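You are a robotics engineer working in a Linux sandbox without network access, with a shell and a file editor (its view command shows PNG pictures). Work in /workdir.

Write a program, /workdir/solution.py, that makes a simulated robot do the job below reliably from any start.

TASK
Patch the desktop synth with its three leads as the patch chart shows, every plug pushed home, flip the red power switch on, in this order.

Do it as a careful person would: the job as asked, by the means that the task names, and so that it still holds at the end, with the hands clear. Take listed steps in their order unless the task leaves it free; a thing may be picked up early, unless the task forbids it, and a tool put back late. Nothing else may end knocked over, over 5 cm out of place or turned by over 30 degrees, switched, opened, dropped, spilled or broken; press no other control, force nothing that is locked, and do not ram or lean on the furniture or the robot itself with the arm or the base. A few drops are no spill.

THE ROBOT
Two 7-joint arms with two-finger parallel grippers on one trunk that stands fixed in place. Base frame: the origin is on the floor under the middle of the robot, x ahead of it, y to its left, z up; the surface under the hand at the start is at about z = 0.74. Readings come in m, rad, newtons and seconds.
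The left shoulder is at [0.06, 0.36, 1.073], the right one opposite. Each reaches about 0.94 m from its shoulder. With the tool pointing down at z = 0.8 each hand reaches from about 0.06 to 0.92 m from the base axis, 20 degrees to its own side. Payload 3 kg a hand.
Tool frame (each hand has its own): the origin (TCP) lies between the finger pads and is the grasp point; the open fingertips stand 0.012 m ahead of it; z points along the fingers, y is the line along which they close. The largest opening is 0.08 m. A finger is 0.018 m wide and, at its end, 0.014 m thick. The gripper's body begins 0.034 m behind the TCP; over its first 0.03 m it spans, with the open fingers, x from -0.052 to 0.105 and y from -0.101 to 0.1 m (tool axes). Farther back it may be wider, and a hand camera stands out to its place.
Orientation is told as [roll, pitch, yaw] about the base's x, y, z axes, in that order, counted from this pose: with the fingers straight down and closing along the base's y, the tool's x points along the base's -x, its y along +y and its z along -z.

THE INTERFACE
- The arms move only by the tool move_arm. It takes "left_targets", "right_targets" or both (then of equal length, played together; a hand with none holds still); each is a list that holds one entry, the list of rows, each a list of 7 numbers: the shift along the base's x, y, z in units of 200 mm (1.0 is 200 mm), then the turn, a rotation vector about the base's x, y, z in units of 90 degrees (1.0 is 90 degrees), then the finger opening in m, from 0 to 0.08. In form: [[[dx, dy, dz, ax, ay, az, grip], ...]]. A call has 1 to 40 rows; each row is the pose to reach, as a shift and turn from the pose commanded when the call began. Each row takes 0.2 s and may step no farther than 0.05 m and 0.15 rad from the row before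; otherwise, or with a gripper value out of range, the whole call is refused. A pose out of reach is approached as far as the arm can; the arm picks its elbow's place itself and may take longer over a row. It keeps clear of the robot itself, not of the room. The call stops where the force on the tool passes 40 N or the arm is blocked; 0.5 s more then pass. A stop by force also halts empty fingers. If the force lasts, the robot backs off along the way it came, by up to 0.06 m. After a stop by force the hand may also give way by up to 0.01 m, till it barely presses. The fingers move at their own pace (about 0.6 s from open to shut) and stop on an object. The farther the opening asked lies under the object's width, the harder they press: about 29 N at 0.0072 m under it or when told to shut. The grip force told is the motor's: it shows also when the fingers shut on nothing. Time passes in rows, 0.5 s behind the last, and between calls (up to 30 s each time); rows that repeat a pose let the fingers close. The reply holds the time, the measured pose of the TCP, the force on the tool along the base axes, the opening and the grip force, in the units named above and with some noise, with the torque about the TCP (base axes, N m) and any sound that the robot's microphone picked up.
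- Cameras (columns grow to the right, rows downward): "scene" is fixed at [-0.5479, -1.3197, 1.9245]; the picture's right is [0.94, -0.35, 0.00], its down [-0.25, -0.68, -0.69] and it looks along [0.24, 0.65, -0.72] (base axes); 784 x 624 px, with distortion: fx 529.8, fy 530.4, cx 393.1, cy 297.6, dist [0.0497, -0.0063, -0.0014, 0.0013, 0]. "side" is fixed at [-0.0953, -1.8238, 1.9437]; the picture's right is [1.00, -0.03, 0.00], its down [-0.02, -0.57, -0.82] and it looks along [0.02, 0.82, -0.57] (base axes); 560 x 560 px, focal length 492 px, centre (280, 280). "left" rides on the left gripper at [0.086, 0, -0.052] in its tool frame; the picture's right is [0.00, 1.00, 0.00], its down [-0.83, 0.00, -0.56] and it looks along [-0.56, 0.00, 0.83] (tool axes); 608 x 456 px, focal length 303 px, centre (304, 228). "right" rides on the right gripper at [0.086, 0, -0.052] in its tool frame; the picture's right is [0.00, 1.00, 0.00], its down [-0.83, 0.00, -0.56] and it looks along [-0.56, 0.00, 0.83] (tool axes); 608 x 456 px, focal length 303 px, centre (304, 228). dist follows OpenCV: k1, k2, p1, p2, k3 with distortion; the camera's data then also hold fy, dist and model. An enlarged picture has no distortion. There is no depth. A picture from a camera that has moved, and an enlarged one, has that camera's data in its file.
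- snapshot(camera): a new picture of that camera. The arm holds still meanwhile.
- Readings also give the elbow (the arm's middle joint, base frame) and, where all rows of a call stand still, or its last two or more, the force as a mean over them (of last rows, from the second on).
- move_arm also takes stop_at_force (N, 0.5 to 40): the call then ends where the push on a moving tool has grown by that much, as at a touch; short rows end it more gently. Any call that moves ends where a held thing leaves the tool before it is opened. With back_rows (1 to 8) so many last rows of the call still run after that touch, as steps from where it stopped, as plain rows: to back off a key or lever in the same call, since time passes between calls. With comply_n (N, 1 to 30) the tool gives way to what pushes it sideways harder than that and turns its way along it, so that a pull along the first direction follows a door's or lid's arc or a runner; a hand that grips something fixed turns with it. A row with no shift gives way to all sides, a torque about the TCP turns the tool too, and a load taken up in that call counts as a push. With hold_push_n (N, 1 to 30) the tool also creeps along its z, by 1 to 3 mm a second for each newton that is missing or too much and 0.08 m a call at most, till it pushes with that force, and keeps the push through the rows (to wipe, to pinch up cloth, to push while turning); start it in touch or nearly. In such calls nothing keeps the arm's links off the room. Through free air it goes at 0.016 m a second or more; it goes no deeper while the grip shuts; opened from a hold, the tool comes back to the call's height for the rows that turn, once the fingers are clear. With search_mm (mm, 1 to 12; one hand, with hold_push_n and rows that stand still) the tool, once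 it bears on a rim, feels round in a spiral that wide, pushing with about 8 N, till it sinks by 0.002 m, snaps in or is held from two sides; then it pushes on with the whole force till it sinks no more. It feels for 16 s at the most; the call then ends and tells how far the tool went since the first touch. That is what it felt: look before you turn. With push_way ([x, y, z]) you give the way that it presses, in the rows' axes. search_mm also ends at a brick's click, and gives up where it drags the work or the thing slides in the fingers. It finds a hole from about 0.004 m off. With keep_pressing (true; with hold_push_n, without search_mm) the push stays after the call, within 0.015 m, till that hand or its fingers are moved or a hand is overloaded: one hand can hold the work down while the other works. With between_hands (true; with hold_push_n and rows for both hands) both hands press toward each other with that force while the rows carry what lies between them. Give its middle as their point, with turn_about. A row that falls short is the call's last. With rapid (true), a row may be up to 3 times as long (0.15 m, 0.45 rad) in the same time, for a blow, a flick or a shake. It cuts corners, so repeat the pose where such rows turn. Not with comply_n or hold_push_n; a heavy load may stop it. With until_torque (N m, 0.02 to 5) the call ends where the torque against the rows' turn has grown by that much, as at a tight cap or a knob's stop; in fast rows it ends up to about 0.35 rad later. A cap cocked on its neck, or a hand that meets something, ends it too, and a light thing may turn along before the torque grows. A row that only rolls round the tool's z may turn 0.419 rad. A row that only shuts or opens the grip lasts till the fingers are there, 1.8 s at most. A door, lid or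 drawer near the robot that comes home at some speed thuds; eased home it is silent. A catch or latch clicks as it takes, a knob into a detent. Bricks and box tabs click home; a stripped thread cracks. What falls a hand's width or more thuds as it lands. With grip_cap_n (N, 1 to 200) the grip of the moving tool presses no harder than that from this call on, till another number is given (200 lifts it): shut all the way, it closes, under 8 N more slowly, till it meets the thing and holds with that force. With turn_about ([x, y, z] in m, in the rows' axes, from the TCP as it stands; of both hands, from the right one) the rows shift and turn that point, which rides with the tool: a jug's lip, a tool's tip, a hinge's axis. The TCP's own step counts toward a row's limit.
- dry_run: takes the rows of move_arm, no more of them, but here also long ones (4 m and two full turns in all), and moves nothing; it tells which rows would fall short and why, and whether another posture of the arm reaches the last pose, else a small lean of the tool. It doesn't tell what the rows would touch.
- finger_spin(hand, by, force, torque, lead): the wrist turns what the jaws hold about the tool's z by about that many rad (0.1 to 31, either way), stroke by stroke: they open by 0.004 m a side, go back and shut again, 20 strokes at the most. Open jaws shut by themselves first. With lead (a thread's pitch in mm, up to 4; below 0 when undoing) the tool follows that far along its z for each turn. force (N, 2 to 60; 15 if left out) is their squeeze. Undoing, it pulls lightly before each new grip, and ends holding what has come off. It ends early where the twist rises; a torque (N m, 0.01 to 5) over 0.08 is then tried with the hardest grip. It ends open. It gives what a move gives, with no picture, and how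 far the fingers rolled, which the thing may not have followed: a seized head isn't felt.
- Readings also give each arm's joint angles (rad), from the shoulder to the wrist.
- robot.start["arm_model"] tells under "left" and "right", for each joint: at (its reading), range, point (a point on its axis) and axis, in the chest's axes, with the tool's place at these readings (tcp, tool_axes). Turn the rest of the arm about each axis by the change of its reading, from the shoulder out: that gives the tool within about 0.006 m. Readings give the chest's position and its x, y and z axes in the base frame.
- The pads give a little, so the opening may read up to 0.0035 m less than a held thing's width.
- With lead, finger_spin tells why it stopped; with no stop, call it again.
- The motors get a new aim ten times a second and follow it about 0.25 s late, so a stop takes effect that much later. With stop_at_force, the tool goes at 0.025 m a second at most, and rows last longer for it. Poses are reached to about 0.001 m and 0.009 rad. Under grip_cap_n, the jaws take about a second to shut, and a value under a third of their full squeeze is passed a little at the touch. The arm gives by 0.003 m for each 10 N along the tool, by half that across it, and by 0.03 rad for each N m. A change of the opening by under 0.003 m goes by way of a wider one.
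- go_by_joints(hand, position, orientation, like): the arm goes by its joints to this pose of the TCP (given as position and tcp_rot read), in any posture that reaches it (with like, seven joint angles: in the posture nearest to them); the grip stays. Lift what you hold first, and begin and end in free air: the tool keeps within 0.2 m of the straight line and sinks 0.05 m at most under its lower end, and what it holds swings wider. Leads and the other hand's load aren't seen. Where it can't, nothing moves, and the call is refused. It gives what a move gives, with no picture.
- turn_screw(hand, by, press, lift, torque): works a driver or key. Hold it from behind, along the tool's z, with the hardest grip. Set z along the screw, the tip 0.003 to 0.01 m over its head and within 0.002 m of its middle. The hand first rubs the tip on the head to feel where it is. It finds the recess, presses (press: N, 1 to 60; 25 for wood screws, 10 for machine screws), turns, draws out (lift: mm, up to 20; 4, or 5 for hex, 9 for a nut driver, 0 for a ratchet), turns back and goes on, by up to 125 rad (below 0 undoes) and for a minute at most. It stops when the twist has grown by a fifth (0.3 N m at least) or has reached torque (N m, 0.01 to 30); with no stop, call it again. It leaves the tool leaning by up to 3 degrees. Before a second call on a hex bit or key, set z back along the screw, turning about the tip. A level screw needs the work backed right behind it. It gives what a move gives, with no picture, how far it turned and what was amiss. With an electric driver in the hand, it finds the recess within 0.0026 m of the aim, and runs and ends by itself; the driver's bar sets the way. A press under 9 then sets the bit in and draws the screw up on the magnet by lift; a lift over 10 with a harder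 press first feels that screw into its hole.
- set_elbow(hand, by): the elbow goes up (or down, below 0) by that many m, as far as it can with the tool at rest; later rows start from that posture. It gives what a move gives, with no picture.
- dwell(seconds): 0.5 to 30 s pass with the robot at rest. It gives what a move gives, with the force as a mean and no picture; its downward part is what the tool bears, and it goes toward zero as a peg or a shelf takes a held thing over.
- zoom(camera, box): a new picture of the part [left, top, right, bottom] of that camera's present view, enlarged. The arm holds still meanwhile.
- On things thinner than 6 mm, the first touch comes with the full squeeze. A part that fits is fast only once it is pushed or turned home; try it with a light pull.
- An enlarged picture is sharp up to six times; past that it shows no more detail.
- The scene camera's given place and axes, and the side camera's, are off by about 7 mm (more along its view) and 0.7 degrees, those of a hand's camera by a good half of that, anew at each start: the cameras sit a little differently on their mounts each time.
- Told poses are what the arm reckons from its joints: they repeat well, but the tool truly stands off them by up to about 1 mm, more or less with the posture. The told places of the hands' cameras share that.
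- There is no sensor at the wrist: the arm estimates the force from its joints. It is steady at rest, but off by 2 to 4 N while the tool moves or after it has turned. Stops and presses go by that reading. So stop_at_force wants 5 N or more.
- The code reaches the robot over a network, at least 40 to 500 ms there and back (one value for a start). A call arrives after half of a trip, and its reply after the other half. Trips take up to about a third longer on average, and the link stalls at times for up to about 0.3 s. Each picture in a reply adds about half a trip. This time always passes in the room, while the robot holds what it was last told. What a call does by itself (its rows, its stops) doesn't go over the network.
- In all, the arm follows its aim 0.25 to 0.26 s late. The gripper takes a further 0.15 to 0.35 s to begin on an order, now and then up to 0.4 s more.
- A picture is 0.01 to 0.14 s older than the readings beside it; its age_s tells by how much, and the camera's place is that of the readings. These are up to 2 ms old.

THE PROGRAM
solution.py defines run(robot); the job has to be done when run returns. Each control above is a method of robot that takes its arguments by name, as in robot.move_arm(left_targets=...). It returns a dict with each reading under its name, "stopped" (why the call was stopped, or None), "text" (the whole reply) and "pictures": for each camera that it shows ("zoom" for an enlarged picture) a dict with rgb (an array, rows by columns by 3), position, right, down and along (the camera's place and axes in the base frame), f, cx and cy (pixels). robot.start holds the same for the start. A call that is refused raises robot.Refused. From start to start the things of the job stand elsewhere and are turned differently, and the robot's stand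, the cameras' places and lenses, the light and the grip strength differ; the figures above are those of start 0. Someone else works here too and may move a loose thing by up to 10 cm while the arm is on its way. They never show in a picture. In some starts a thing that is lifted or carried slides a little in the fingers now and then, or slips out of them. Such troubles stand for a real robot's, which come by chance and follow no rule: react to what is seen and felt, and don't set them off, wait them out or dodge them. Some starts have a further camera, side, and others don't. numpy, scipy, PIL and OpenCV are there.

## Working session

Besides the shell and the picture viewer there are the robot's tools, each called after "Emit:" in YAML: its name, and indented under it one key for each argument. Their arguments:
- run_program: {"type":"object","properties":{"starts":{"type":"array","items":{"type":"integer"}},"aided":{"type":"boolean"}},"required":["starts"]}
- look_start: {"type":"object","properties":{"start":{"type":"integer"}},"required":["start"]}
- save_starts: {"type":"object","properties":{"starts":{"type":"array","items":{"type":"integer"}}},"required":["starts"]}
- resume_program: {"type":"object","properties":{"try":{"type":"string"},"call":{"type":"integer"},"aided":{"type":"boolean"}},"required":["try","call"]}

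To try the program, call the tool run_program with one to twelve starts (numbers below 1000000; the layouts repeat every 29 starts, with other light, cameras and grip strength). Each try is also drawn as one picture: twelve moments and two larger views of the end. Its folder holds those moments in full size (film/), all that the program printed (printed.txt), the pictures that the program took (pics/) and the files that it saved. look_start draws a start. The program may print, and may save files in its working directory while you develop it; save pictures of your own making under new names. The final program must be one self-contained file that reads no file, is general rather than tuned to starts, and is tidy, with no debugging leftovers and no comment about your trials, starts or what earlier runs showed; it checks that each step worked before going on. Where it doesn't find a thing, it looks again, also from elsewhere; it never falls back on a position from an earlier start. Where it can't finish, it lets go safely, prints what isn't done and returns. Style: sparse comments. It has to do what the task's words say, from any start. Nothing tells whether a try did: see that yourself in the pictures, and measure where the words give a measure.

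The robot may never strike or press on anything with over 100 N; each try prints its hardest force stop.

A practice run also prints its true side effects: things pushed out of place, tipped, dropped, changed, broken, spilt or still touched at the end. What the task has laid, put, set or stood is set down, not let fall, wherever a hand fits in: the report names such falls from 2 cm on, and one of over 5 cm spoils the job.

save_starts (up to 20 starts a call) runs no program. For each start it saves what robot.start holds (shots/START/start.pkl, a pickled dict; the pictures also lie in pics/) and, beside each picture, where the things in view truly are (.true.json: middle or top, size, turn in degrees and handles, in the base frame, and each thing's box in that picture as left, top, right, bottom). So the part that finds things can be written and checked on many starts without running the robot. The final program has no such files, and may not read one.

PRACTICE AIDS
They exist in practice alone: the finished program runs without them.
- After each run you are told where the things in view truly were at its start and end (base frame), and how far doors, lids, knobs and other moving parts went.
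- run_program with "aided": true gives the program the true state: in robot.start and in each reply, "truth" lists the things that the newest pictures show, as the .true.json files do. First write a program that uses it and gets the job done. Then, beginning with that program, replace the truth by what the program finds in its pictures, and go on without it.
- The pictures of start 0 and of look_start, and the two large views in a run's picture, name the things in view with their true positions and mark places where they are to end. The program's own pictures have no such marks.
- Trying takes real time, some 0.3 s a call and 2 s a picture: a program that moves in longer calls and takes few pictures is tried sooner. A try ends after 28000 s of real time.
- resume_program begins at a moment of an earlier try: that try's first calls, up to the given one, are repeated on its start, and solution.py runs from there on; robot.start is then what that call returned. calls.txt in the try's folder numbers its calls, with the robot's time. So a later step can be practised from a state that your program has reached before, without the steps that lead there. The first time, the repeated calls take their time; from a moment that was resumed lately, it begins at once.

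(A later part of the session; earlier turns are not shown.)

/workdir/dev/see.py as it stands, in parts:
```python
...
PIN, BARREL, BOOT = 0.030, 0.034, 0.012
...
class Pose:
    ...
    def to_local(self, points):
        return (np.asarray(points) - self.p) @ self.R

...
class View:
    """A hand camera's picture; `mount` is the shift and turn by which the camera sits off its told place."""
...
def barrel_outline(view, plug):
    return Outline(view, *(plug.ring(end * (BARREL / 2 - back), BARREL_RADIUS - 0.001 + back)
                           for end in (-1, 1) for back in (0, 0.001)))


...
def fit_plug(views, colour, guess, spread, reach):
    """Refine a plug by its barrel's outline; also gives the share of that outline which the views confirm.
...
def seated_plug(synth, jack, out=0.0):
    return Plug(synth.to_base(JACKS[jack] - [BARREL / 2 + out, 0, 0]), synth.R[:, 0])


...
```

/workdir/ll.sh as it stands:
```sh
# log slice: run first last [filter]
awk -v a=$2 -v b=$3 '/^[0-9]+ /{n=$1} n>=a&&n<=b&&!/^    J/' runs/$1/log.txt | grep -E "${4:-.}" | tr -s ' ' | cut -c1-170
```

```bash
cd /workdir && sh ll.sh 036_start553 295 430 | grep -v snapshot | grep -v "clear_hands" | cut -c1-130
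```

```text
295 t669 push<insert r [ 706.1 -132.3 823.5] [ 0. -29.7 -0.4] F [-9.6, -0.1, 1.2] w12.7
# 295 push<insert !! ['heard: snap']
296 t670 leave<push r [ 706.1 -132.4 823.4] [ 0.1 -29.9 -0.4] F [3.0, 0.5, -1.3] w12.7
297 t671 leave<push r [ 704.6 -132.7 823.2] [ 0.1 -29.9 -0.4] F [0.2, -0.1, -0.6] w20.7
298 t674 leave<push r [ 691. -132.2 863.1] [ 0.1 -29.9 -0.4] F [-1.7, -0.1, -1.4] w20.7
299 t678 withdraw<leave r [ 690.8 -133. 959.4] [ 0. -10.1 -0.1] F [1.4, -1.3, 0.6] w20.7
304 t685 go_by_joints<prepare r [ 527. -220.6 1119.9] [-0.1 9.6 -0.1] F [0.6, -0.2, 0.8] w79.8
305 t687 go_by_joints<prepare r [ 527. -219.9 1120. ] [-0.1 9.6 -0.1] F [0.7, -1.2, 1.8] w79.8
306 t690 fly<check_plugs l [ 420.3 550.8 1100.1] [0.1 0.1 0. ] F [-0.2, -0.7, 1.4] w79.8
306 t690 fly<check_plugs r [ 667.9 -125.4 939.6] [ 0.2 5.7 -0.5] F [0.6, -0.8, 2.8] w79.8
307 zoom right check_plugs
# 307 t690 standing_out LFO OUT green -> -0.0018
# 307 t690 standing_out OSC OUT yellow -> -0.0015
# 307 t690 standing_out FILTER OUT purple -> -0.0015
# 307 t690 standing_out FILTER CUTOFF green -> 0.0035
# 307 t690 standing_out AMP IN purple -> 0.0040
# 307 t690 standing_out FILTER IN yellow -> -0.0003
312 t703 fly<check_plugs l [667.6 -44.5 940.7] [ 0.1 5.6 -0.1] F [-1.8, -1.0, 1.0] w79.8
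312 t703 fly<check_plugs r [ 420. -550.7 1100.2] [-0.1 0.1 0.2] F [1.1, 0.7, 0.6] w79.8
313 zoom left check_plugs
# 313 t703 standing_out LFO OUT green -> -0.0012
# 313 t703 standing_out OSC OUT yellow -> -0.0016
# 313 t703 standing_out FILTER OUT purple -> -0.0006
# 313 t703 standing_out FILTER CUTOFF green -> 0.0027
# 313 t703 standing_out AMP IN purple -> 0.0031
# 313 t703 standing_out FILTER IN yellow -> -0.0003
318 t715 fly<check_plugs l [ 420.1 549.3 1099.9] [0.2 0.4 0.2] F [-0.4, -1.2, 0.2] w79.8
318 t715 fly<check_plugs r [ 667.5 -125.8 940. ] [ 0.2 5.7 -0.3] F [0.5, -1.4, 0.3] w79.8
319 zoom right check_plugs<press_home
# 319 t715 standing_out LFO OUT green -> -0.0017
# 319 t715 standing_out OSC OUT yellow -> -0.0015
# 319 t715 standing_out FILTER OUT purple -> -0.0013
# 319 t715 standing_out FILTER CUTOFF green -> 0.0034
# 319 t715 standing_out AMP IN purple -> 0.0000
# 319 t715 standing_out FILTER IN yellow -> -0.0003
324 t727 fly<check_plugs l [667.7 -44.9 939.4] [-0.1 6.1 -0.3] F [-0.8, -2.0, 1.5] w79.8
324 t727 fly<check_plugs r [ 419.8 -550. 1100. ] [0.2 0.1 0.1] F [2.3, -0.4, 1.4] w79.8
325 zoom left check_plugs<press_home
# 325 t727 standing_out LFO OUT green -> -0.0014
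# 325 t727 standing_out OSC OUT yellow -> -0.0015
# 325 t727 standing_out FILTER OUT purple -> -0.0005
# 325 t727 standing_out FILTER CUTOFF green -> 0.0028
# 325 t727 standing_out AMP IN purple -> -0.0002
# 325 t727 standing_out FILTER IN yellow -> -0.0002
328 t738 fly<take_hold l [ 421.4 548.8 1101.1] [ 0.2 0.2 -0.1] F [-1.3, -2.0, 0.8] w79.8
328 t738 fly<take_hold r [ 686.2 -168.5 910.1] [ -0.3 -29.9 0. ] F [1.6, 0.4, 0.1] w20.8
329 t743 take_hold<press_home r [ 706.2 -167.7 846. ] [ -0.4 -29.9 0. ] F [0.7, -1.3, 0.9] w20.8
330 t744 take_hold<press_home r [ 707.5 -167.2 821.6] [ 0.1 -30.1 -0.2] F [-0.7, 1.2, 0.0] w20.8
331 t746 take_hold<press_home r [ 707.4 -167.3 821.7] [ 0.1 -30.2 -0.3] F [-0.9, 0.4, 0.2] w12.4
332 t746 push<press_home r [ 707.4 -167.4 821.7] [ 0.1 -30.2 -0.3] F [3.1, 0.0, 0.0] w12.4
333 t748 push<press_home r [ 707.6 -167.4 821.5] [ -0.1 -29.9 -0.3] F [-1.1, -1.5, -0.2] w12.4
# 333 push<press_home !! ["stopped in row 5 (right hand): the force on the tool changed by as much as was asked; the commanded pos
334 t750 push<press_home r [ 707.6 -167.2 821.4] [ 0.2 -29.9 -0.5] F [0.4, -0.5, 0.1] w12.4
# 334 push<press_home !! ["stopped in row 5 (right hand): the force on the tool changed by as much as was asked; the commanded pos
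335 t751 push<press_home r [ 707.6 -167.4 821.3] [ 0.1 -30. -0.1] F [-0.7, 0.0, 0.4] w12.4
# 335 push<press_home !! ["stopped in row 4 (right hand): the force on the tool changed by as much as was asked; the commanded pos
336 t752 leave<push r [ 707.6 -167.4 821.3] [ 0.1 -30.1 0. ] F [0.4, 0.0, 0.0] w12.4
337 t754 leave<push r [ 707.6 -167.6 821.2] [ 0.1 -30.3 0. ] F [0.1, 0.9, 0.2] w21.5
338 t756 leave<push r [ 694. -167. 860.6] [ 0.1 -30.3 0. ] F [-0.3, 0.6, -0.2] w21.5
339 t761 withdraw<leave r [ 693.6 -167.1 960.4] [ -0.1 -10.3 0.3] F [-0.2, -0.6, 0.7] w21.5
343 t768 fly<check_plugs l [ 419.5 549.7 1099.9] [-0.2 -0.2 -0.1] F [-1.2, -1.4, 0.4] w79.8
343 t768 fly<check_plugs r [ 668.2 -124.8 939.4] [ 0.1 5.6 -0.1] F [-1.1, -2.0, 0.2] w80.0
344 zoom right check_plugs<press_home
# 344 t768 standing_out LFO OUT green -> -0.0018
# 344 t768 standing_out OSC OUT yellow -> -0.0016
# 344 t768 standing_out FILTER OUT purple -> -0.0014
# 344 t768 standing_out FILTER CUTOFF green -> 0.0002
# 344 t768 standing_out AMP IN purple -> 0.0035
# 344 t768 standing_out FILTER IN yellow -> -0.0003
349 t780 fly<check_plugs l [668.3 -44.5 939.8] [-0.2 5.8 -0.3] F [-1.5, -2.0, 2.3] w79.8
349 t780 fly<check_plugs r [ 419.9 -549.6 1099.7] [-0.1 -0.2 -0.1] F [1.4, -1.0, 0.8] w80.0
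350 zoom left check_plugs<press_home
# 350 t780 standing_out LFO OUT green -> -0.0009
# 350 t780 standing_out OSC OUT yellow -> -0.0013
# 350 t780 standing_out FILTER OUT purple -> -0.0005
# 350 t780 standing_out FILTER CUTOFF green -> 0.0001
# 350 t780 standing_out AMP IN purple -> -0.0002
# 350 t780 standing_out FILTER IN yellow -> -0.0003
353 t791 fly<take_hold l [ 420.6 549.1 1099.6] [ 0.1 -0.2 0. ] F [-1.8, -1.3, 1.1] w79.8
353 t791 fly<take_hold r [ 689.6 -167.1 909.4] [ 0.1 -29.7 0. ] F [-0.3, -0.2, 0.6] w21.0
354 t795 take_hold<press_home r [ 709.8 -167.9 846. ] [ 0.1 -29.7 0. ] F [0.5, -0.7, -0.9] w21.0
355 t797 take_hold<press_home r [ 710.4 -167.2 821.4] [ 0.1 -30.1 -0.6] F [-0.5, -0.7, 0.2] w21.0
356 t798 take_hold<press_home r [ 709.4 -167. 821.2] [ 0.2 -30.1 -0.5] F [-0.8, 0.1, 0.8] w12.4
357 t799 push<press_home r [ 709.3 -167. 821.2] [ 0.1 -30.1 -0.5] F [0.7, 0.2, 0.5] w12.4
# 357 push<press_home !! ["stopped in row 2 (right hand): the force on the tool changed by as much as was asked; the commanded pos
358 t801 push<press_home r [ 709.3 -167.1 821.2] [ 0.1 -30.1 -0.5] F [0.0, -0.1, 0.2] w18.4
359 t802 push<press_home r [ 709.3 -167.1 821.2] [ 0.1 -30.1 -0.5] F [0.2, -0.4, 0.2] w12.4
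360 t803 push<press_home r [ 708.9 -167.1 821.2] [ 0.1 -30.1 -0.4] F [-0.6, 0.2, 0.7] w12.4
# 360 push<press_home !! ["stopped in row 2 (right hand): the force on the tool changed by as much as was asked; the commanded pos
361 t804 push<press_home r [ 708.9 -167.1 821.2] [ 0.1 -30.1 -0.4] F [-0.3, -0.1, 0.4] w18.4
362 t806 push<press_home r [ 708.9 -167.1 821.2] [ 0.1 -30.1 -0.4] F [-0.5, -0.2, 0.4] w12.4
363 t807 push<press_home r [ 709.6 -167.1 821.3] [ 0.1 -30. -0.4] F [0.6, -0.3, -0.5] w12.4
# 363 push<press_home !! ["stopped in row 4 (right hand): the force on the tool changed by as much as was asked; the commanded pos
364 t809 push<press_home r [ 709.6 -167.1 821.4] [ 0. -29.9 -0.3] F [-0.8, -0.1, 0.7] w12.4
# 364 push<press_home !! ["stopped in row 4 (right hand): the force on the tool changed by as much as was asked; the commanded pos
365 t810 push<press_home r [ 709.6 -167.1 821.4] [ 0. -29.9 -0.3] F [-0.8, -0.3, 0.0] w12.4
# 365 push<press_home !! ["stopped in row 4 (right hand): the force on the tool changed by as much as was asked; the commanded pos
366 t811 leave<push r [ 709.6 -167.1 821.4] [ 0. -29.9 -0.3] F [-0.4, -0.8, -0.1] w12.4
367 t812 leave<push r [ 709.6 -167. 821.4] [ 0. -29.9 -0.3] F [0.0, -0.1, -0.4] w21.5
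368 t815 leave<push r [ 696.1 -167. 861.4] [ 0. -29.9 -0.3] F [-0.1, 0.7, -1.2] w21.5
369 t819 withdraw<leave r [ 695.5 -166.8 959.6] [ -0.1 -10.4 0. ] F [1.2, -0.2, 0.5] w21.5
373 t827 fly<check_plugs l [ 419.4 550.4 1100.3] [0.1 0. 0. ] F [-1.4, -1.9, 2.1] w79.8
373 t827 fly<check_plugs r [ 667.9 -124.9 940.4] [ 0.1 5.6 -0.3] F [0.9, -0.8, 3.1] w79.6
374 zoom right check_plugs<press_home
# 374 t827 standing_out LFO OUT green -> -0.0020
# 374 t827 standing_out OSC OUT yellow -> -0.0015
# 374 t827 standing_out FILTER OUT purple -> -0.0014
# 374 t827 standing_out FILTER CUTOFF green -> 0.0033
# 374 t827 standing_out AMP IN purple -> 0.0032
# 374 t827 standing_out FILTER IN yellow -> -0.0003
379 t838 fly<check_plugs l [668.7 -45.4 940.3] [-0.1 6.1 -0.3] F [-1.8, -1.4, 1.4] w79.8
379 t838 fly<check_plugs r [ 420.4 -549.3 1099.4] [-0.1 0. 0. ] F [0.2, 1.5, 1.4] w79.6
380 zoom left check_plugs<press_home
# 380 t838 standing_out LFO OUT green -> -0.0009
# 380 t838 standing_out OSC OUT yellow -> -0.0016
# 380 t838 standing_out FILTER OUT purple -> -0.0005
# 380 t838 standing_out FILTER CUTOFF green -> -0.0002
# 380 t838 standing_out AMP IN purple -> -0.0002
# 380 t838 standing_out FILTER IN yellow -> -0.0003
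385 t850 fly<check_plugs l [ 420.4 549.8 1100.3] [ 0.1 0. -0.2] F [-2.2, -1.8, 0.3] w79.8
385 t850 fly<check_plugs r [ 668.1 -125.5 940.9] [-0.2 5.6 -0.3] F [0.3, -0.2, 2.3] w79.6
386 zoom right check_plugs
# 386 t850 standing_out LFO OUT green -> -0.0019
# 386 t850 standing_out OSC OUT yellow -> -0.0017
# 386 t850 standing_out FILTER OUT purple -> -0.0015
# 386 t850 standing_out FILTER CUTOFF green -> 0.0036
# 386 t850 standing_out AMP IN purple -> 0.0033
# 386 t850 standing_out FILTER IN yellow -> -0.0004
391 t862 fly<check_plugs l [668.4 -44.8 940.2] [-0.2 6. -0.2] F [-1.9, -0.9, 1.3] w79.8
391 t862 fly<check_plugs r [ 419.5 -550.1 1099.8] [0. 0.2 0.2] F [-0.2, 0.7, 1.3] w79.6
392 zoom left check_plugs
# 392 t862 standing_out LFO OUT green -> -0.0009
# 392 t862 standing_out OSC OUT yellow -> -0.0019
# 392 t862 standing_out FILTER OUT purple -> -0.0005
# 392 t862 standing_out FILTER CUTOFF green -> -0.0001
# 392 t862 standing_out AMP IN purple -> 0.0028
# 392 t862 standing_out FILTER IN yellow -> -0.0003
397 t874 fly<check_plugs l [ 419.9 550.3 1099.9] [ 0.2 0.1 -0.2] F [-1.2, -1.2, 2.6] w79.8
397 t874 fly<check_plugs r [ 667.7 -124.9 939.9] [ 0. 5.9 -0.2] F [-0.3, -1.0, 1.9] w79.6
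398 zoom right check_plugs<press_home
# 398 t874 standing_out LFO OUT green -> -0.0018
# 398 t874 standing_out OSC OUT yellow -> -0.0017
# 398 t874 standing_out FILTER OUT purple -> -0.0011
# 398 t874 standing_out FILTER CUTOFF green -> 0.0037
# 398 t874 standing_out AMP IN purple -> 0.0032
# 398 t874 standing_out FILTER IN yellow -> -0.0003
403 t886 fly<check_plugs l [668. -45. 939.6] [-0.1 6.1 -0.5] F [-1.9, -0.8, 1.4] w79.8
403 t886 fly<check_plugs r [ 419.9 -550. 1100.1] [0. 0.1 0. ] F [0.5, 0.3, 1.3] w79.6
404 zoom left check_plugs<press_home
# 404 t886 standing_out LFO OUT green -> -0.0011
# 404 t886 standing_out OSC OUT yellow -> -0.0012
# 404 t886 standing_out FILTER OUT purple -> -0.0004
# 404 t886 standing_out FILTER CUTOFF green -> -0.0001
# 404 t886 standing_out AMP IN purple -> -0.0002
# 404 t886 standing_out FILTER IN yellow -> -0.0003
409 t898 fly<check_plugs l [ 419.6 549.4 1100.6] [ 0.3 0.2 -0.2] F [-0.8, -0.7, 1.3] w79.8
409 t898 fly<check_plugs r [ 668. -124.8 939.6] [-0.3 6.1 -0.1] F [1.7, 0.5, 1.6] w79.6
410 zoom right check_plugs
# 410 t898 standing_out LFO OUT green -> -0.0018
# 410 t898 standing_out OSC OUT yellow -> -0.0016
# 410 t898 standing_out FILTER OUT purple -> -0.0016
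# 410 t898 standing_out FILTER CUTOFF green -> 0.0042
# 410 t898 standing_out AMP IN purple -> -0.0001
# 410 t898 standing_out FILTER IN yellow -> -0.0003
415 t910 fly<check_plugs l [667.9 -44.5 939.8] [ 0. 5.7 -0.5] F [-1.2, -1.2, 2.3] w79.8
415 t910 fly<check_plugs r [ 419.7 -550. 1099.8] [-0.2 0.2 -0.2] F [0.0, 0.6, 1.1] w79.6
416 zoom left check_plugs
# 416 t910 standing_out LFO OUT green -> -0.0017
# 416 t910 standing_out OSC OUT yellow -> -0.0016
# 416 t910 standing_out FILTER OUT purple -> -0.0006
# 416 t910 standing_out FILTER CUTOFF green -> -0.0000
# 416 t910 standing_out AMP IN purple -> -0.0002
# 416 t910 standing_out FILTER IN yellow -> -0.0003
421 t922 fly<switch_on l [ 419.7 549.8 1100.2] [-0.1 0. 0.1] F [-1.4, -1.9, 1.3] w79.8
421 t922 fly<switch_on r [ 789.1 -183.5 957.9] [ -0.2 -22.9 -0.2] F [1.6, 0.2, 2.0] w79.6
422 zoom right check_lamp<switch_on
423 t924 switch_on r [ 789.2 -183.4 958. ] [ -0.2 -22.9 -0.2] F [1.7, 0.1, 2.2] w0.0
424 t928 switch_on r [ 790.3 -183.5 898.2] [ -0.2 -22.9 -0.2] F [0.0, -0.1, -0.7] w0.0
425 t931 switch_on r [ 789.4 -183.8 877.4] [ 0.3 -22.8 -0.4] F [-1.2, -0.8, 1.1] w0.0
426 t932 switch_on r [ 789.7 -183.6 876.2] [ 0.3 -22.9 -0.4] F [0.3, 0.3, 1.3] w0.0
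427 t933 switch_on r [ 790. -183.6 875.9] [ 0.3 -22.9 -0.4] F [1.2, -0.3, 3.0] w0.0
428 t934 switch_on r [ 789.8 -183.9 874.2] [ 0.3 -23. -0.4] F [2.1, 0.2, 2.0] w0.0
# 428 switch_on !! ['heard: click']
429 t935 switch_on r [ 789.5 -184.1 908. ] [ 0.3 -22.8 -0.4] F [0.1, 0.6, -1.5] w0.0
430 t937 switch_on r [ 788.8 -183.6 958.4] [ 0.3 -22.9 -0.2] F [1.4, 1.0, -0.7] w79.3
```

```bash
cd /workdir && grep -n "def standing_out" -A32 dev/see.py; grep -n "def track_synth" -A32 dev/see.py; grep -n "^def gap" -A5 dev/*.py | head -8
```

```text
572:def standing_out(view, synth, jack, colour):
573-    """How far the plug in a jack is from being home; infinite if none shows clearly."""
574-    spread = np.array([0.004, 0.001, 0.0003, 0.02, 0.01])
575-    plug, quality = max((fit_plug([view], colour, seated_plug(synth, jack, out), spread, 0.003)
576-                         for out in np.arange(0, PIN, 0.005)), key=lambda fit: fit[1])
577-    return -synth.to_local(plug.centre)[0] - BARREL / 2 if quality > 0.4 else np.inf
236:def track_synth(view, synth, reach, taken=(), height_doubt=0.001):
237-    """The synth's pose refined by the jacks in one view, and how many jacks agree with it."""
238-    jacks = find_jacks(view, synth, reach, taken)
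239-    start = upright(synth, BENCH)
240-    spread = np.array([reach / 2, reach / 2, height_doubt, 0.004, 0.004, 2 * reach])
241-    while len(jacks) >= 2:
242-        def misfit(change):
243-            return np.r_[jack_errors(view, jacks, start.nudged(change * spread)).ravel() / 0.3, change]
244-
245-        fitted = start.nudged(least_squares(misfit, np.zeros(6), loss="soft_l1", f_scale=2).x * spread)
246-        errors = np.linalg.norm(jack_errors(view, jacks, fitted), axis=1)
247-        if errors.max() < 0.6 + 100 * reach:
248-            return fitted, len(jacks)
249-        del jacks[list(jacks)[errors.argmax()]]
250-    return synth, 0
251-
252-
253-def confirm_guess(views, guesses, taken):
254-    """The synth's pose from the first guess that enough jacks agree with, or None."""
255-    fits = [(None, 0)]
256-    for guess in guesses:
257-        fits += [track_synth(view, guess, 0.015, taken) for view in views]
258-        if max(count for _, count in fits) > 2:
259-            break
260-    return max(fits, key=lambda fit: fit[1])[0]
261-
262-
263-def calibrate(views, synth):
264-    """The synth's pose and one camera's mounting error from several views of the jacks, or None."""
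265-    seen = []
266-    for view in views:
267-        synth, count = track_synth(view, synth, 0.02, height_doubt=0.005)
268-        seen.append(find_jacks(view, synth, 0.003))
dev/final_a.py:589:def gap(start, end):
dev/final_a.py-590-    return np.linalg.norm(end.p - start.p), np.linalg.norm(rotation_between(start, end))
dev/final_a.py-591-
dev/final_a.py-592-
dev/final_a.py-593-def between(start, end, share):
dev/final_a.py-594-    return Pose(start.p + (end.p - start.p) * share, turn(rotation_between(start, end) * share) @ start.R)
--
dev/rig.py:19:def gap(start, end):
```

```bash
cd /workdir && sed -n 1,135p dev/see.py
```

```text
"""Patch the desktop synth as its chart shows, then switch it on."""
import copy
import itertools

import cv2
import numpy as np
from scipy.optimize import least_squares
from scipy.spatial.transform import Rotation

UP = np.array([0.0, 0.0, 1.0])
HEADINGS = Rotation.from_rotvec(np.radians(np.arange(0, 180, 6))[:, None] * UP).as_matrix()
BENCH = 0.74
BENCH_CORNER = np.array([0.2, -0.7, BENCH])
SIDE = {"left": 1, "right": -1}
COLOURS = ("yellow", "green", "purple")

# Synth frame: origin on the bench under the middle of the jack panel, x into the panel, y left.
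INPUTS = {"OSC PITCH": 0.125, "LFO RATE": 0.065, "AMP IN": 0.005, "FILTER IN": -0.058, "FILTER CUTOFF": -0.093}
OUTPUTS = {"OSC OUT": 0.095, "LFO OUT": 0.035, "AMP OUT": -0.025, "FILTER OUT": -0.124}
JACKS = {**{name: np.array([0, y, 0.074]) for name, y in INPUTS.items()},
         **{name: np.array([0, y, 0.034]) for name, y in OUTPUTS.items()}}
SYNTH_DEPTH, SYNTH_HALF_WIDTH, SYNTH_HEIGHT = 0.12, 0.152, 0.112
SWITCH, LAMP = np.array([0.040, -0.108, 0.118]), np.array([0.0855, -0.108, 0.114])

PIN, BARREL, BOOT = 0.030, 0.034, 0.012
BARREL_RADIUS, PIN_RADIUS, CABLE = 0.0065, 0.0032, 0.0045


def unit(v):
    return v / np.linalg.norm(v)


def turn(vector):
    return Rotation.from_rotvec(vector).as_matrix()


def heading(v):
    return np.arctan2(v[1], v[0])


def direction(yaw, pitch=0.0):
    return np.array([np.cos(yaw) * np.cos(pitch), np.sin(yaw) * np.cos(pitch), np.sin(pitch)])


def disc(radius):
    return cv2.getStructuringElement(cv2.MORPH_ELLIPSE, (2 * radius + 1,) * 2)


def plane_grid(origin, across, down, columns, rows):
    return origin + columns[None, :, None] * across + rows[:, None, None] * down


class Pose:
    def __init__(self, position, axes):
        self.p = np.array(position, float)
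        self.R = np.array(axes, float)

    def to_base(self, points):
        return self.p + np.asarray(points) @ self.R.T

    def to_local(self, points):
        return (np.asarray(points) - self.p) @ self.R

    def shifted(self, by):
        return Pose(self.p + by, self.R)

    def nudged(self, change):
        """Shifted and turned (a rotation vector) in its own axes."""
        return Pose(self.to_base(change[:3]), self.R @ turn(change[3:]))


class Rod:
    def __init__(self, centre, axis):
        self.centre = np.array(centre, float)
        self.axis = unit(np.array(axis, float))
        self.rise = 0.0

    def at(self, along):
        return self.centre + np.multiply.outer(along, self.axis)


class Plug(Rod):
    """The middle of a plug's barrel and the way its pin points."""

    @property
    def tip(self):
        return self.at(BARREL / 2 + PIN)

    def ring(self, along, radius):
        across = unit(np.cross(UP, self.axis))
        angles = np.linspace(0, 2 * np.pi, 48, endpoint=False)[:, None]
        return self.at(along) + radius * (np.cos(angles) * across + np.sin(angles) * np.cross(self.axis, across))


class View:
    """A hand camera's picture; `mount` is the shift and turn by which the camera sits off its told place."""

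    def __init__(self, picture, hand, mount):
        self.rgb = np.asarray(picture["rgb"], np.float32)
        self.hand = hand
        self.f = picture["f"]
        self.centre = np.array([picture["cx"], picture["cy"]]) - 0.5
        u, _, v = np.linalg.svd(np.column_stack([picture[k] for k in ("right", "down", "along")]))
        self.told = Pose(picture["position"], u @ v)
        self.remount(mount)
        self.masks = {}

    def remount(self, mount):
        self.pose = self.told.nudged(mount)

    def project(self, points):
        local = self.pose.to_local(points)
        return self.centre + self.f * local[..., :2] / np.maximum(local[..., 2:], 1e-4)

    def on_level(self, pixels, z):
        flat = (np.asarray(pixels, float) - self.centre) / self.f
        rays = np.concatenate([flat, np.ones_like(flat[..., :1])], -1) @ self.pose.R.T
        return self.pose.p + rays * (z - self.pose.p[2]) / np.minimum(rays[..., 2:], -1e-4)

    def sight(self, point):
        """The way from a point toward the camera, for each unit of height."""
        return (self.pose.p - point) / (self.pose.p - point)[2]

    def sample(self, image, points, outside=0.0):
        return read_pixels(image, self.project(points), outside)

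    def mask(self, kind):
        """How well each pixel matches a colour, from 0 to 1; "grey" is the log brightness."""
        if kind not in self.masks:
            rgb = cv2.GaussianBlur(self.rgb, (0, 0), 0.6)
            r, g, b = cv2.split(rgb)
            if kind == "grey":
                self.masks[kind] = np.log(rgb.mean(2) + 8)
            else:
                excess, low, high = {
```

```bash
cd /workdir && sed -n 370,577p dev/see.py; cat dev/hook.py; ls runs/036_start553 | head -30
```

```text
            change = (np.diff(rgb[i - 4:i + 6], axis=0) ** 2).sum(1) + 1e-6
            edges.append(point + normal * (np.average(steps[i - 4:i + 5], weights=change) + 0.25))
    return np.reshape(edges, (-1, 2))


def fit_plug(views, colour, guess, spread, reach):
    """Refine a plug by its barrel's outline; also gives the share of that outline which the views confirm.

    `spread` is the doubt about the guess: along it, across it, in height, in yaw and in pitch.
    """
    across = unit(np.cross(UP, guess.axis))

    def varied(change):
        along, aside, rise, yaw, pitch = change * spread
        return Plug(guess.at(along) + aside * across + rise * UP,
                    direction(heading(guess.axis) + yaw, np.arcsin(guess.axis[2]) + pitch))

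    def misfit(change):
        plug = varied(change)
        return np.concatenate([outline(view, plug).distance(edges) / noise for view, outline, edges, noise in seen])

    change = np.zeros(5)
    for share in (1.0, 0.6, 0.3, 0.15):
        plug, seen, expected = varied(change), [], 0
        for view in views:
            scale = view.f / max(view.pose.to_local(plug.centre)[2], 0.03)
            barrel, boot = barrel_outline(view, plug), boot_outline(view, plug)
            from_behind = (plug.centre - view.pose.p) @ plug.axis > 0
            cover = boot if from_behind else Outline(view, *(plug.ring(BARREL / 2 + d, PIN_RADIUS) for d in (0, PIN)))
            points, normals = barrel.walk(60)
            parts = [(barrel_outline, points, normals, cover.distance(points) > 0.0008 * scale)]
            if from_behind:
                points, normals = boot.walk(30)
                parts.append((boot_outline, points, -normals, barrel.distance(points) < -0.0015 * scale))
            for outline, points, normals, clear in parts:
                if clear.any():
                    edges = colour_edges(view, colour, points[clear], normals[clear], max(2, share * reach * scale))
                    seen.append((view, outline, edges, 0.5 + 0.00015 * scale))
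                    expected += clear.sum()
        if not seen:
            return guess, 0.0
        change = least_squares(lambda c: np.r_[misfit(c), c], change, loss="cauchy", f_scale=1 + 4 * share).x
    return varied(change), np.sum(np.abs(misfit(change)) < 2) / expected


def patch(alongs, asides):
    """A flat pattern of points, given in millimetres, in every one of the HEADINGS."""
    return np.array([[a, b, 0] for a in alongs for b in asides]) * 0.001 @ HEADINGS.transpose(0, 2, 1)


def bench_grid(step, height):
    return plane_grid(BENCH_CORNER + UP * height, np.eye(3)[1], np.eye(3)[0],
                      np.arange(0, 1.4, step), np.arange(0, 0.9, step))


def find_plugs(view, colour, ignore=()):
    """The plugs of a colour that lie on the bench in this view, the clearest first."""
    mask = view.mask(colour).copy()
    for plug in ignore:
        if view.pose.to_local(plug.centre)[2] > 0.04:
            hull = Outline(view, plug.ring(-0.02, 0.009), plug.ring(0.02, 0.009))
            cv2.fillConvexPoly(mask, hull.corners.round().astype(np.int32), 0)
    grid = bench_grid(0.001, BARREL_RADIUS)
    plan = view.sample(mask, grid)
    thick = (cv2.GaussianBlur(plan, (0, 0), 5) > 0.56).astype(np.uint8)
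    count, labels, stats, _ = cv2.connectedComponentsWithStats(thick)
    inside = patch(range(-15, 16, 3), (-4, 0, 4))
    flanks = patch(range(-15, 16, 3), (-9, 9))
    ends = patch((-23, -20, 20, 23), (-5, -2, 2, 5))
    found = []
    for i in range(1, count):
        if not 20 < stats[i, cv2.CC_STAT_AREA] < 2500:
            continue
        spots = grid[::2, ::2][labels[::2, ::2] == i]
        if not len(spots):
            continue
        scores = sum(weight * view.sample(mask, spots[:, None, None] + part).mean(-1)
                     for weight, part in ((1, inside), (-0.6, flanks), (-0.5, ends)))
        while scores.max() > 0.4:
            spot, angle = np.unravel_index(scores.argmax(), scores.shape)
            centre = spots[spot]
            scores[np.linalg.norm(spots - centre, axis=1) < 0.012] = 0
            tails = [(tail_score(view, colour, Plug(centre, way * HEADINGS[angle][:, 0])), way) for way in (1, -1)]
            tail, way = max(tails)
            if tail < 0.9:
                continue
            plug, quality = fit_plug([view], colour, Plug(centre, way * HEADINGS[angle][:, 0]),
                                     np.array([0.003, 0.003, 0.0002, 0.15, 0.01]), 0.003)
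            if quality > 0.4 and all(np.linalg.norm(plug.centre - other.centre) > 0.011 for _, other in found):
                found.append((quality + tail, plug))
    return [plug for _, plug in sorted(found, key=lambda item: -item[0])]


def tail_score(view, colour, plug):
    """Up to 1 for a black boot behind the barrel plus up to 1 for a cable behind that."""
    across = unit(np.cross(UP, plug.axis))
    boot = plug.at(-np.array([0.022, 0.024, 0.026]))
    bright = np.log(view.rgb.max(2) + 8)
    beside = max(np.median(view.sample(bright, boot + way * 0.011 * across)) for way in (1, -1))
    dark = np.clip((beside - view.sample(bright, boot, 9.0).mean() - 0.2) / 0.6, 0, 1)
    fan = plug.at(-np.array([0.033, 0.036, 0.039, 0.042]))[:, None] + np.linspace(-0.005, 0.005, 11)[:, None] * across
    return dark + min(1.0, 2 * view.sample(view.mask(colour), fan).max(1).mean())


def find_cable(view, colour):
    """Short straight stretches of a cable, placed as if they lay on the bench."""
    mask, grid = view.mask(colour), bench_grid(0.002, 0.002)
    spots = grid[view.sample(mask, grid) > 0.5][:6000]
    if not len(spots):
        return []
    scores = sum(weight * view.sample(mask, spots[:, None, None] + patch(range(-10, 11, 4), asides)).mean(-1)
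                 for weight, asides in ((1, (-1, 1)), (-2, (-9, -6, 6, 9))))
    stretches = []
    while scores.max() > 0.55:
        spot, angle = np.unravel_index(scores.argmax(), scores.shape)
        stretches.append(Rod(spots[spot], HEADINGS[angle][:, 0]))
        scores[np.linalg.norm(spots - spots[spot], axis=1) < 0.012] = 0
    return stretches


def perch(view, other, colour, rod):
    """Raise a part of a lead along its line of sight if the other view shows it there and no lead on the bench."""
    rises = np.arange(0, 0.06, 0.002)
    line = rod.centre + np.outer(rises, view.sight(rod.centre))
    seen = {kind: other.sample(other.mask(kind), line, 1.0) > 0.4 for kind in COLOURS}
    if seen[colour].any() and not np.any([marks[:4] for marks in seen.values()]):
        rod.rise = np.median(rises[seen[colour]])
        rod.centre = rod.centre + rod.rise * view.sight(rod.centre)


def shift_into_sight(view, other, colour, rod, thickness):
    """The shift along its line of sight that puts a part of a lead where the other view shows it; or None."""
    shifts = np.outer(np.arange(-rod.rise, 0.025, 0.001), view.sight(rod.centre))
    across = thickness / 4 * np.cross(UP, rod.axis)
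    points = np.concatenate([rod.at(np.linspace(-0.014, 0.014, 9)) + way * across for way in (1, -1)])
    match = other.sample(other.mask(colour), shifts[:, None] + points).mean(1)
    return np.average(shifts, axis=0, weights=match ** 12) if match.max() > 0.4 else None


def fit_held_plug(view, colour, guess):
    """A plug between the fingers, seen from the side, and a score up to 2. It is sought in the guess's upright plane."""
    step, half = 0.00025, 0.07
    sight = unit(guess.centre - view.pose.p)
    upward = unit(np.cross(guess.axis, sight))
    upward *= np.sign(upward[2])
    span = np.arange(-half, half + step / 2, step)
    grid = plane_grid(guess.centre, guess.axis, upward, span, span)
    mask = view.sample(view.mask(colour), grid)
    shades = np.log(view.sample(view.rgb, grid) + 12)

    def points(alongs, heights):
        return np.array([a + 1j * h for a in alongs for h in heights]) * 0.001

    front = points((11, 13, 15), (-5.5, -3, 0, 3, 5.5))
    rear = points((-15.5, -14), (-5, -3))
    around = np.r_[points((11, 13, 15), (-7.5, 7.5)), points((19, 20), (-5, -2, 0, 2, 5)), points((-20, -24), (-2, 0, 2))]
    pin_edges = points(range(19, 45, 2), (-3.15, 3.15))
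    barrel_edges = points((10, 12, 14, 15), (-6.5, 6.5))
    boot_edges = np.r_[points((-20,), (-4.1, 4.1)), points((-23,), (-3.75, 3.75)), points((-26,), (-3.4, 3.4))]

    best = np.zeros(3)
    for blur, widths, counts in ((2.5, (0.012, 0.009, 0.42), (17, 25, 25)), (1.5, (0.002, 0.0015, 0.06), (9, 13, 13)),
                                 (1.0, (0.0005, 0.0004, 0.015), (5, 9, 9))):
        slope = np.linalg.norm(np.gradient(cv2.GaussianBlur(shades, (0, 0), blur), axis=0), axis=2) * blur
        edge, soft = slope / (slope + 0.15), cv2.GaussianBlur(mask, (0, 0), 1.5 * blur)
        trials = best + np.array(list(itertools.product(*(np.linspace(-w, w, n) for w, n in zip(widths, counts)))))

        def mean(image, shape):
            moved = shape * np.exp(1j * trials[:, 2:]) + trials[:, :1] + 1j * trials[:, 1:2]
            return read_pixels(image, (np.stack([moved.real, moved.imag], -1) + half) / step).mean(1)

        scores = (0.8 * mean(soft, front) + 0.2 * mean(soft, rear) - 0.8 * mean(soft, around)
                  + mean(edge, np.r_[pin_edges, barrel_edges, boot_edges]))
        best = trials[scores.argmax()]
    across = unit(np.cross(UP, guess.axis))
    rise = upward - sight * (upward @ across) / (sight @ across)
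    return Plug(guess.at(best[0]) + best[1] * rise, guess.axis + np.tan(best[2]) * rise), scores.max()


def is_crossed(view, colour, plug):
    """Whether a cable shows in front of a plug's pin or of the fore part of its barrel; faint reflections don't count."""
    for other in COLOURS:
        line = plug.at(np.arange(0.028 if other == colour else 0.005, 0.045, 0.001))
        if np.sum(view.sample(view.mask(other), line) ** 3) > 1.6:
            return True
    return False


def is_doubled(view, colour, plug):
    """Whether the lead's other barrel shows right on top of a held plug's."""
    lines = np.array([plug.at(np.arange(0, 0.03, 0.001)) + rise * UP for rise in (0.01, 0.014, 0.018)])
    return (view.sample(view.mask(colour), lines) > 0.5).all(0).sum() > 4


def seated_plug(synth, jack, out=0.0):
    return Plug(synth.to_base(JACKS[jack] - [BARREL / 2 + out, 0, 0]), synth.R[:, 0])


def sees_plug(view, synth, jack, colour):
    return view.sample(view.mask(colour), seated_plug(synth, jack).at(np.linspace(-0.012, 0.012, 9))).mean() > 0.4


def standing_out(view, synth, jack, colour):
    """How far the plug in a jack is from being home; infinite if none shows clearly."""
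    spread = np.array([0.004, 0.001, 0.0003, 0.02, 0.01])
    plug, quality = max((fit_plug([view], colour, seated_plug(synth, jack, out), spread, 0.003)
                         for out in np.arange(0, PIN, 0.005)), key=lambda fit: fit[1])
    return -synth.to_local(plug.centre)[0] - BARREL / 2 if quality > 0.4 else np.inf


# ---- development hooks
import pickle as _pk, sys as _sys, traceback as _tb
np.set_printoptions(precision=1,suppress=True,linewidth=220)
_log=open('log.txt','w',buffering=1)
def log(*a): print(*a,file=_log)
def _who():
    f=_sys._getframe(2); out=[]
    while f and len(out)<2:
        if f.f_code.co_name not in('move','move_together','call','look','look_closely','run','_run','<module>','main','set_grip','check_haul','ease','lower','w','<listcomp>','attempt','work','_run_code','_run_module_as_main'): out.append(f.f_code.co_name)
        f=f.f_back
    return '<'.join(out)
class _Spy:
    def __init__(s,r): s._r=r; s.start=r.start; s.Refused=r.Refused; s.n=0; s.last=r.start; s.truth=r.start.get('truth'); s.seen={}; s.job=None
    def __getattr__(s,name):
        def call(**kw):
            s.n+=1
            try: r=getattr(s._r,name)(**kw)
            except Exception as e: log('#',s.n,name,'REFUSED',e); raise
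            s.truth=r.get('truth')
            if name in('snapshot','zoom'):
                P=list(r['pictures'].values())[0]; h=kw['camera']; J=s.job
                _pk.dump(dict(pic=P,hand=h,mount=J.arms.mount.get(h),synth=J.synth and (J.synth.p,J.synth.R),plugged=dict(J.plugged),who=_who(),reply={'truth':s.truth},last={k:v for k,v in s.last.items() if k not in('pictures','truth')}),open(f'p{s.n:03d}.pkl','wb'))
                log(s.n,name,h,_who())
            elif 't' in r:
                s.last=r
                for h in [h for h in SIDE if h+'_targets' in kw or kw.get('hand')==h] or SIDE:
                    log(s.n,'t%.0f'%r['t'],_who(),h[0],np.array(r[h+'_position'])*1000,np.degrees(r[h+'_tcp_rot']),'F',r[h+'_ft_force'],'w%.1f'%(r[h+'_width']*1000))
                    log('    J',r[h+'_joint angles'])
                ex=[l[:150] for l in r['text'].split('\n') if not l.startswith(('left_','right_','chest','t:','left joints allow','right joints allow','head pan','stops so far','hardest press'))]
                if ex: log('#',s.n,_who(),'!!',ex)
            else: log(s.n,name,r['text'])
            for k in [c+' synth plug' for c in COLOURS]+['desktop synth','red power switch']:
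                v=[(t['centre'],(t.get('yaw',-90)+270)%360-180,t.get('tilt',90)-90) for t in s.truth or [] if t['name']==k]
                if v and not all(x in s.seen.get(k,[]) for x in v): log('    T',k[:7],v); s.seen[k]=v
            return r
        return call
def _f(x):
    if isinstance(x,Grasp): return 'G(%s %s skew%.0f lean%.0f op%.0f c%.1f)'%(x.hand,_f(x.rod),np.degrees(x.skew),np.degrees(x.lean),x.opening*1000,x.cost)
    S=SPY.job.synth
    if isinstance(x,Rod): a=x.axis@S.R; return '%s%s%.0f/%.0f'%(type(x).__name__[0],(S.to_local(x.centre)*1000).round().astype(int).tolist(),np.degrees(heading(a)),np.degrees(np.arcsin(a[2])))
    if isinstance(x,Lead): return '%s %s cable%d'%(x.colour,[_f(p) for p in x.plugs],len(x.cable))
    if isinstance(x,Pose): return '%s%.0f'%((S.to_local(x.p)*1000).round().astype(int).tolist(),np.degrees(yaw_of(x)-heading(S.R[:,0])))
    if isinstance(x,float): return '%.4f'%x
    if isinstance(x,(tuple,list)): return ' '.join(map(_f,x))
    return str(x)
def _wrap(o,n):
    g=getattr(o,n) if o else globals()[n]
    def w(*a,**k):
        r=g(*a,**k)
        if not r and n in('pinch','stray_lead','way_out'): return r
        log('#',SPY.n,'t%.0f'%SPY.last['t'],n,*[x for x in a if isinstance(x,str)],'->',_f(r)); return r
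    setattr(o,n,w) if o else globals().__setitem__(n,w)
for _n in ('inspect','best_grasp','open_place','resting_place','landing','enter','pinch','stray_lead','way_out'): _wrap(Job,_n)
for _n in ('fit_held_plug','standing_out'): _wrap(None,_n)
def _si(self,m): Exception.__init__(self,m); log('#',SPY.n,'SETBACK',m,_who())
Setback.__init__=_si
_init=Job.__init__
def _i(self,robot): _init(self,robot); robot.job=self
Job.__init__=_i
_run=run
def run(robot):
    global SPY
    SPY=_Spy(robot)
    try: _run(SPY)
    except Exception: log('#',_tb.format_exc()); raise
calls.txt
film
film.png
log.txt
p002.pkl
p003.pkl
p005.pkl
p007.pkl
p009.pkl
p012.pkl
p014.pkl
p016.pkl
p019.pkl
p022.pkl
p023.pkl
p024.pkl
p029.pkl
p040.pkl
p044.pkl
p045.pkl
p046.pkl
p049.pkl
p061.pkl
p062.pkl
p063.pkl
p068.pkl
p081.pkl
p084.pkl
p085.pkl
p086.pkl
```

```bash
cd /workdir && cat dev/lib.py; cat > dev/n1.py <<'E'
import sys,pickle
exec(open('dev/see.py').read())
d=pickle.load(open('runs/036_start553/p313.pkl','rb'))
v=View(d['pic'],d['hand'],d['mount']); S=Pose(*d['synth'])
im=cv2.resize(d['pic']['rgb'][:,:,::-1],None,fx=2,fy=2,interpolation=cv2.INTER_CUBIC)
spread = np.array([0.004, 0.001, 0.0003, 0.02, 0.01])
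for j,c in d['plugged'].items():
    fits=[fit_plug([v],c,seated_plug(S,j,o),spread,0.003) for o in np.arange(0,PIN,0.005)]
    print(j,[(round((-S.to_local(p.centre)[0]-BARREL/2)*1000,1),round(q,2)) for p,q in fits])
    for (p,q),col in zip(fits[:2],((0,255,255),(0,0,255))):
        cv2.polylines(im,[((barrel_outline(v,p).corners+.5)*2*16).astype(np.int32)],True,col,1,cv2.LINE_AA,4)
cv2.imwrite('v/a.png',im[::-1,::-1])
E
python dev/n1.py; sed -n 325,373p dev/see.py
```

```text
import pickle,glob,time,os
for _f in ('see','rig','room','act'):
    if os.path.exists(f'/workdir/dev/{_f}.py'): exec(compile(open(f'/workdir/dev/{_f}.py').read(),f'/workdir/dev/{_f}.py','exec'))
np.set_printoptions(precision=1,suppress=True,linewidth=200)
def L(f,h=None,m=None):
    d=pickle.load(open(f,'rb')); v=View(d['pic'],h or d['hand'],m if m is not None else d.get('mount',np.zeros(6))); v.truth=d['reply'].get('truth'); v.last=d['last']; v.d=d; return v
def tplugs(truth,col):
    out=[]
    for t in truth or []:
        if t['name']==col+' synth plug':
            d=direction(np.radians(t['yaw']+90),np.radians(t['tilt']-90)); out.append(Plug(np.array(t['centre'])-0.009*d,d))
    return out
def plan_img(views,rel=None):
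    g=bench_grid(0.002,0); ims=[v.sample(v.rgb,g) for v in views]
    im=ims[0] if len(ims)==1 else np.where(g[...,1:2]>0,ims[0],ims[1])
    im=np.ascontiguousarray(im[...,::-1].clip(0,255).astype(np.uint8))
    if rel is not None:
        for lo,c in((0.005,(255,255,0)),(0.05,(0,255,0)),(0.15,(255,0,255))):
            cv2.drawContours(im,cv2.findContours((rel.heights>lo).astype(np.uint8),cv2.RETR_LIST,1)[0],-1,c,1)
    return im
LFO OUT [(np.float64(-1.0), np.float64(0.93)), (np.float64(6.4), np.float64(0.52)), (np.float64(6.6), np.float64(0.57)), (np.float64(6.5), np.float64(0.54)), (np.float64(6.5), np.float64(0.56)), (np.float64(14.8), np.float64(0.36))]
OSC OUT [(np.float64(-1.5), np.float64(0.93)), (np.float64(7.3), np.float64(0.58)), (np.float64(7.2), np.float64(0.58)), (np.float64(7.2), np.float64(0.58)), (np.float64(10.8), np.float64(0.43)), (np.float64(18.0), np.float64(0.28))]
FILTER OUT [(np.float64(-0.6), np.float64(0.47)), (np.float64(2.7), np.float64(0.3)), (np.float64(9.9), np.float64(0.25)), (np.float64(10.1), np.float64(0.25)), (np.float64(18.6), np.float64(0.17)), (np.float64(23.4), np.float64(0.17))]
FILTER CUTOFF [(np.float64(-0.1), np.float64(0.95)), (np.float64(6.9), np.float64(0.6)), (np.float64(6.9), np.float64(0.6)), (np.float64(6.9), np.float64(0.58)), (np.float64(18.4), np.float64(0.25)), (np.float64(24.0), np.float64(0.24))]
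AMP IN [(np.float64(-0.1), np.float64(0.95)), (np.float64(6.9), np.float64(0.66)), (np.float64(6.9), np.float64(0.66)), (np.float64(7.0), np.float64(0.66)), (np.float64(7.0), np.float64(0.62)), (np.float64(0.1), np.float64(0.43))]
FILTER IN [(np.float64(-0.3), np.float64(0.98)), (np.float64(6.8), np.float64(0.67)), (np.float64(6.9), np.float64(0.67)), (np.float64(6.9), np.float64(0.67)), (np.float64(17.5), np.float64(0.31)), (np.float64(21.8), np.float64(0.27))]
                best = {colour: (jack_of[2 * i], jack_of[2 * i + 1]) for i, colour in enumerate(COLOURS)}
                best_error = error
    return best


class Outline:
    """The convex outline of some points in a view."""

    def __init__(self, view, *points):
        pixels = view.project(np.concatenate(points))
        self.corners = pixels[cv2.convexHull(pixels.astype(np.float32), returnPoints=False)[:, 0]]
        self.sides = np.roll(self.corners, -1, 0) - self.corners
        self.lengths = np.linalg.norm(self.sides, axis=1) + 1e-9
        self.normals = self.sides[:, ::-1] * [1, -1] / self.lengths[:, None]

    def distance(self, pixels):
        return (pixels @ self.normals.T - (self.corners * self.normals).sum(1)).max(-1)

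    def walk(self, count):
        ends = np.cumsum(self.lengths)
        places = (np.arange(count) + 0.5) * ends[-1] / count
        i = np.searchsorted(ends, places)
        return self.corners[i] + self.sides[i] * (1 - (ends[i] - places) / self.lengths[i])[:, None], self.normals[i]


def barrel_outline(view, plug):
    return Outline(view, *(plug.ring(end * (BARREL / 2 - back), BARREL_RADIUS - 0.001 + back)
                           for end in (-1, 1) for back in (0, 0.001)))


def boot_outline(view, plug):
    return Outline(view, plug.ring(-BARREL / 2, 0.0044), plug.ring(-BARREL / 2 - BOOT, 0.0031))


def colour_edges(view, colour, points, normals, reach):
    """Where the colour ends along each normal, within `reach` pixels."""
    steps = np.arange(-reach - 3, reach + 3.25, 0.5)
    lines = points[:, None] + steps[:, None] * normals[:, None]
    masks, colours = read_pixels(view.mask(colour), lines), read_pixels(view.rgb, lines)
    edges = []
    for point, normal, mask, rgb in zip(points, normals, masks, colours):
        ends = [i for i in np.flatnonzero((mask[:-1] >= 0.5) & (mask[1:] < 0.5)) if 5 <= i < len(steps) - 6]
        ends = [i for i in ends if mask[i - 5:i].max() - mask[i + 1:i + 7].min() > 0.45]
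        if ends:
            i = min(ends, key=lambda i: abs(steps[i]))
            change = (np.diff(rgb[i - 4:i + 6], axis=0) ** 2).sum(1) + 1e-6
            edges.append(point + normal * (np.average(steps[i - 4:i + 5], weights=change) + 0.25))
    return np.reshape(edges, (-1, 2))
```

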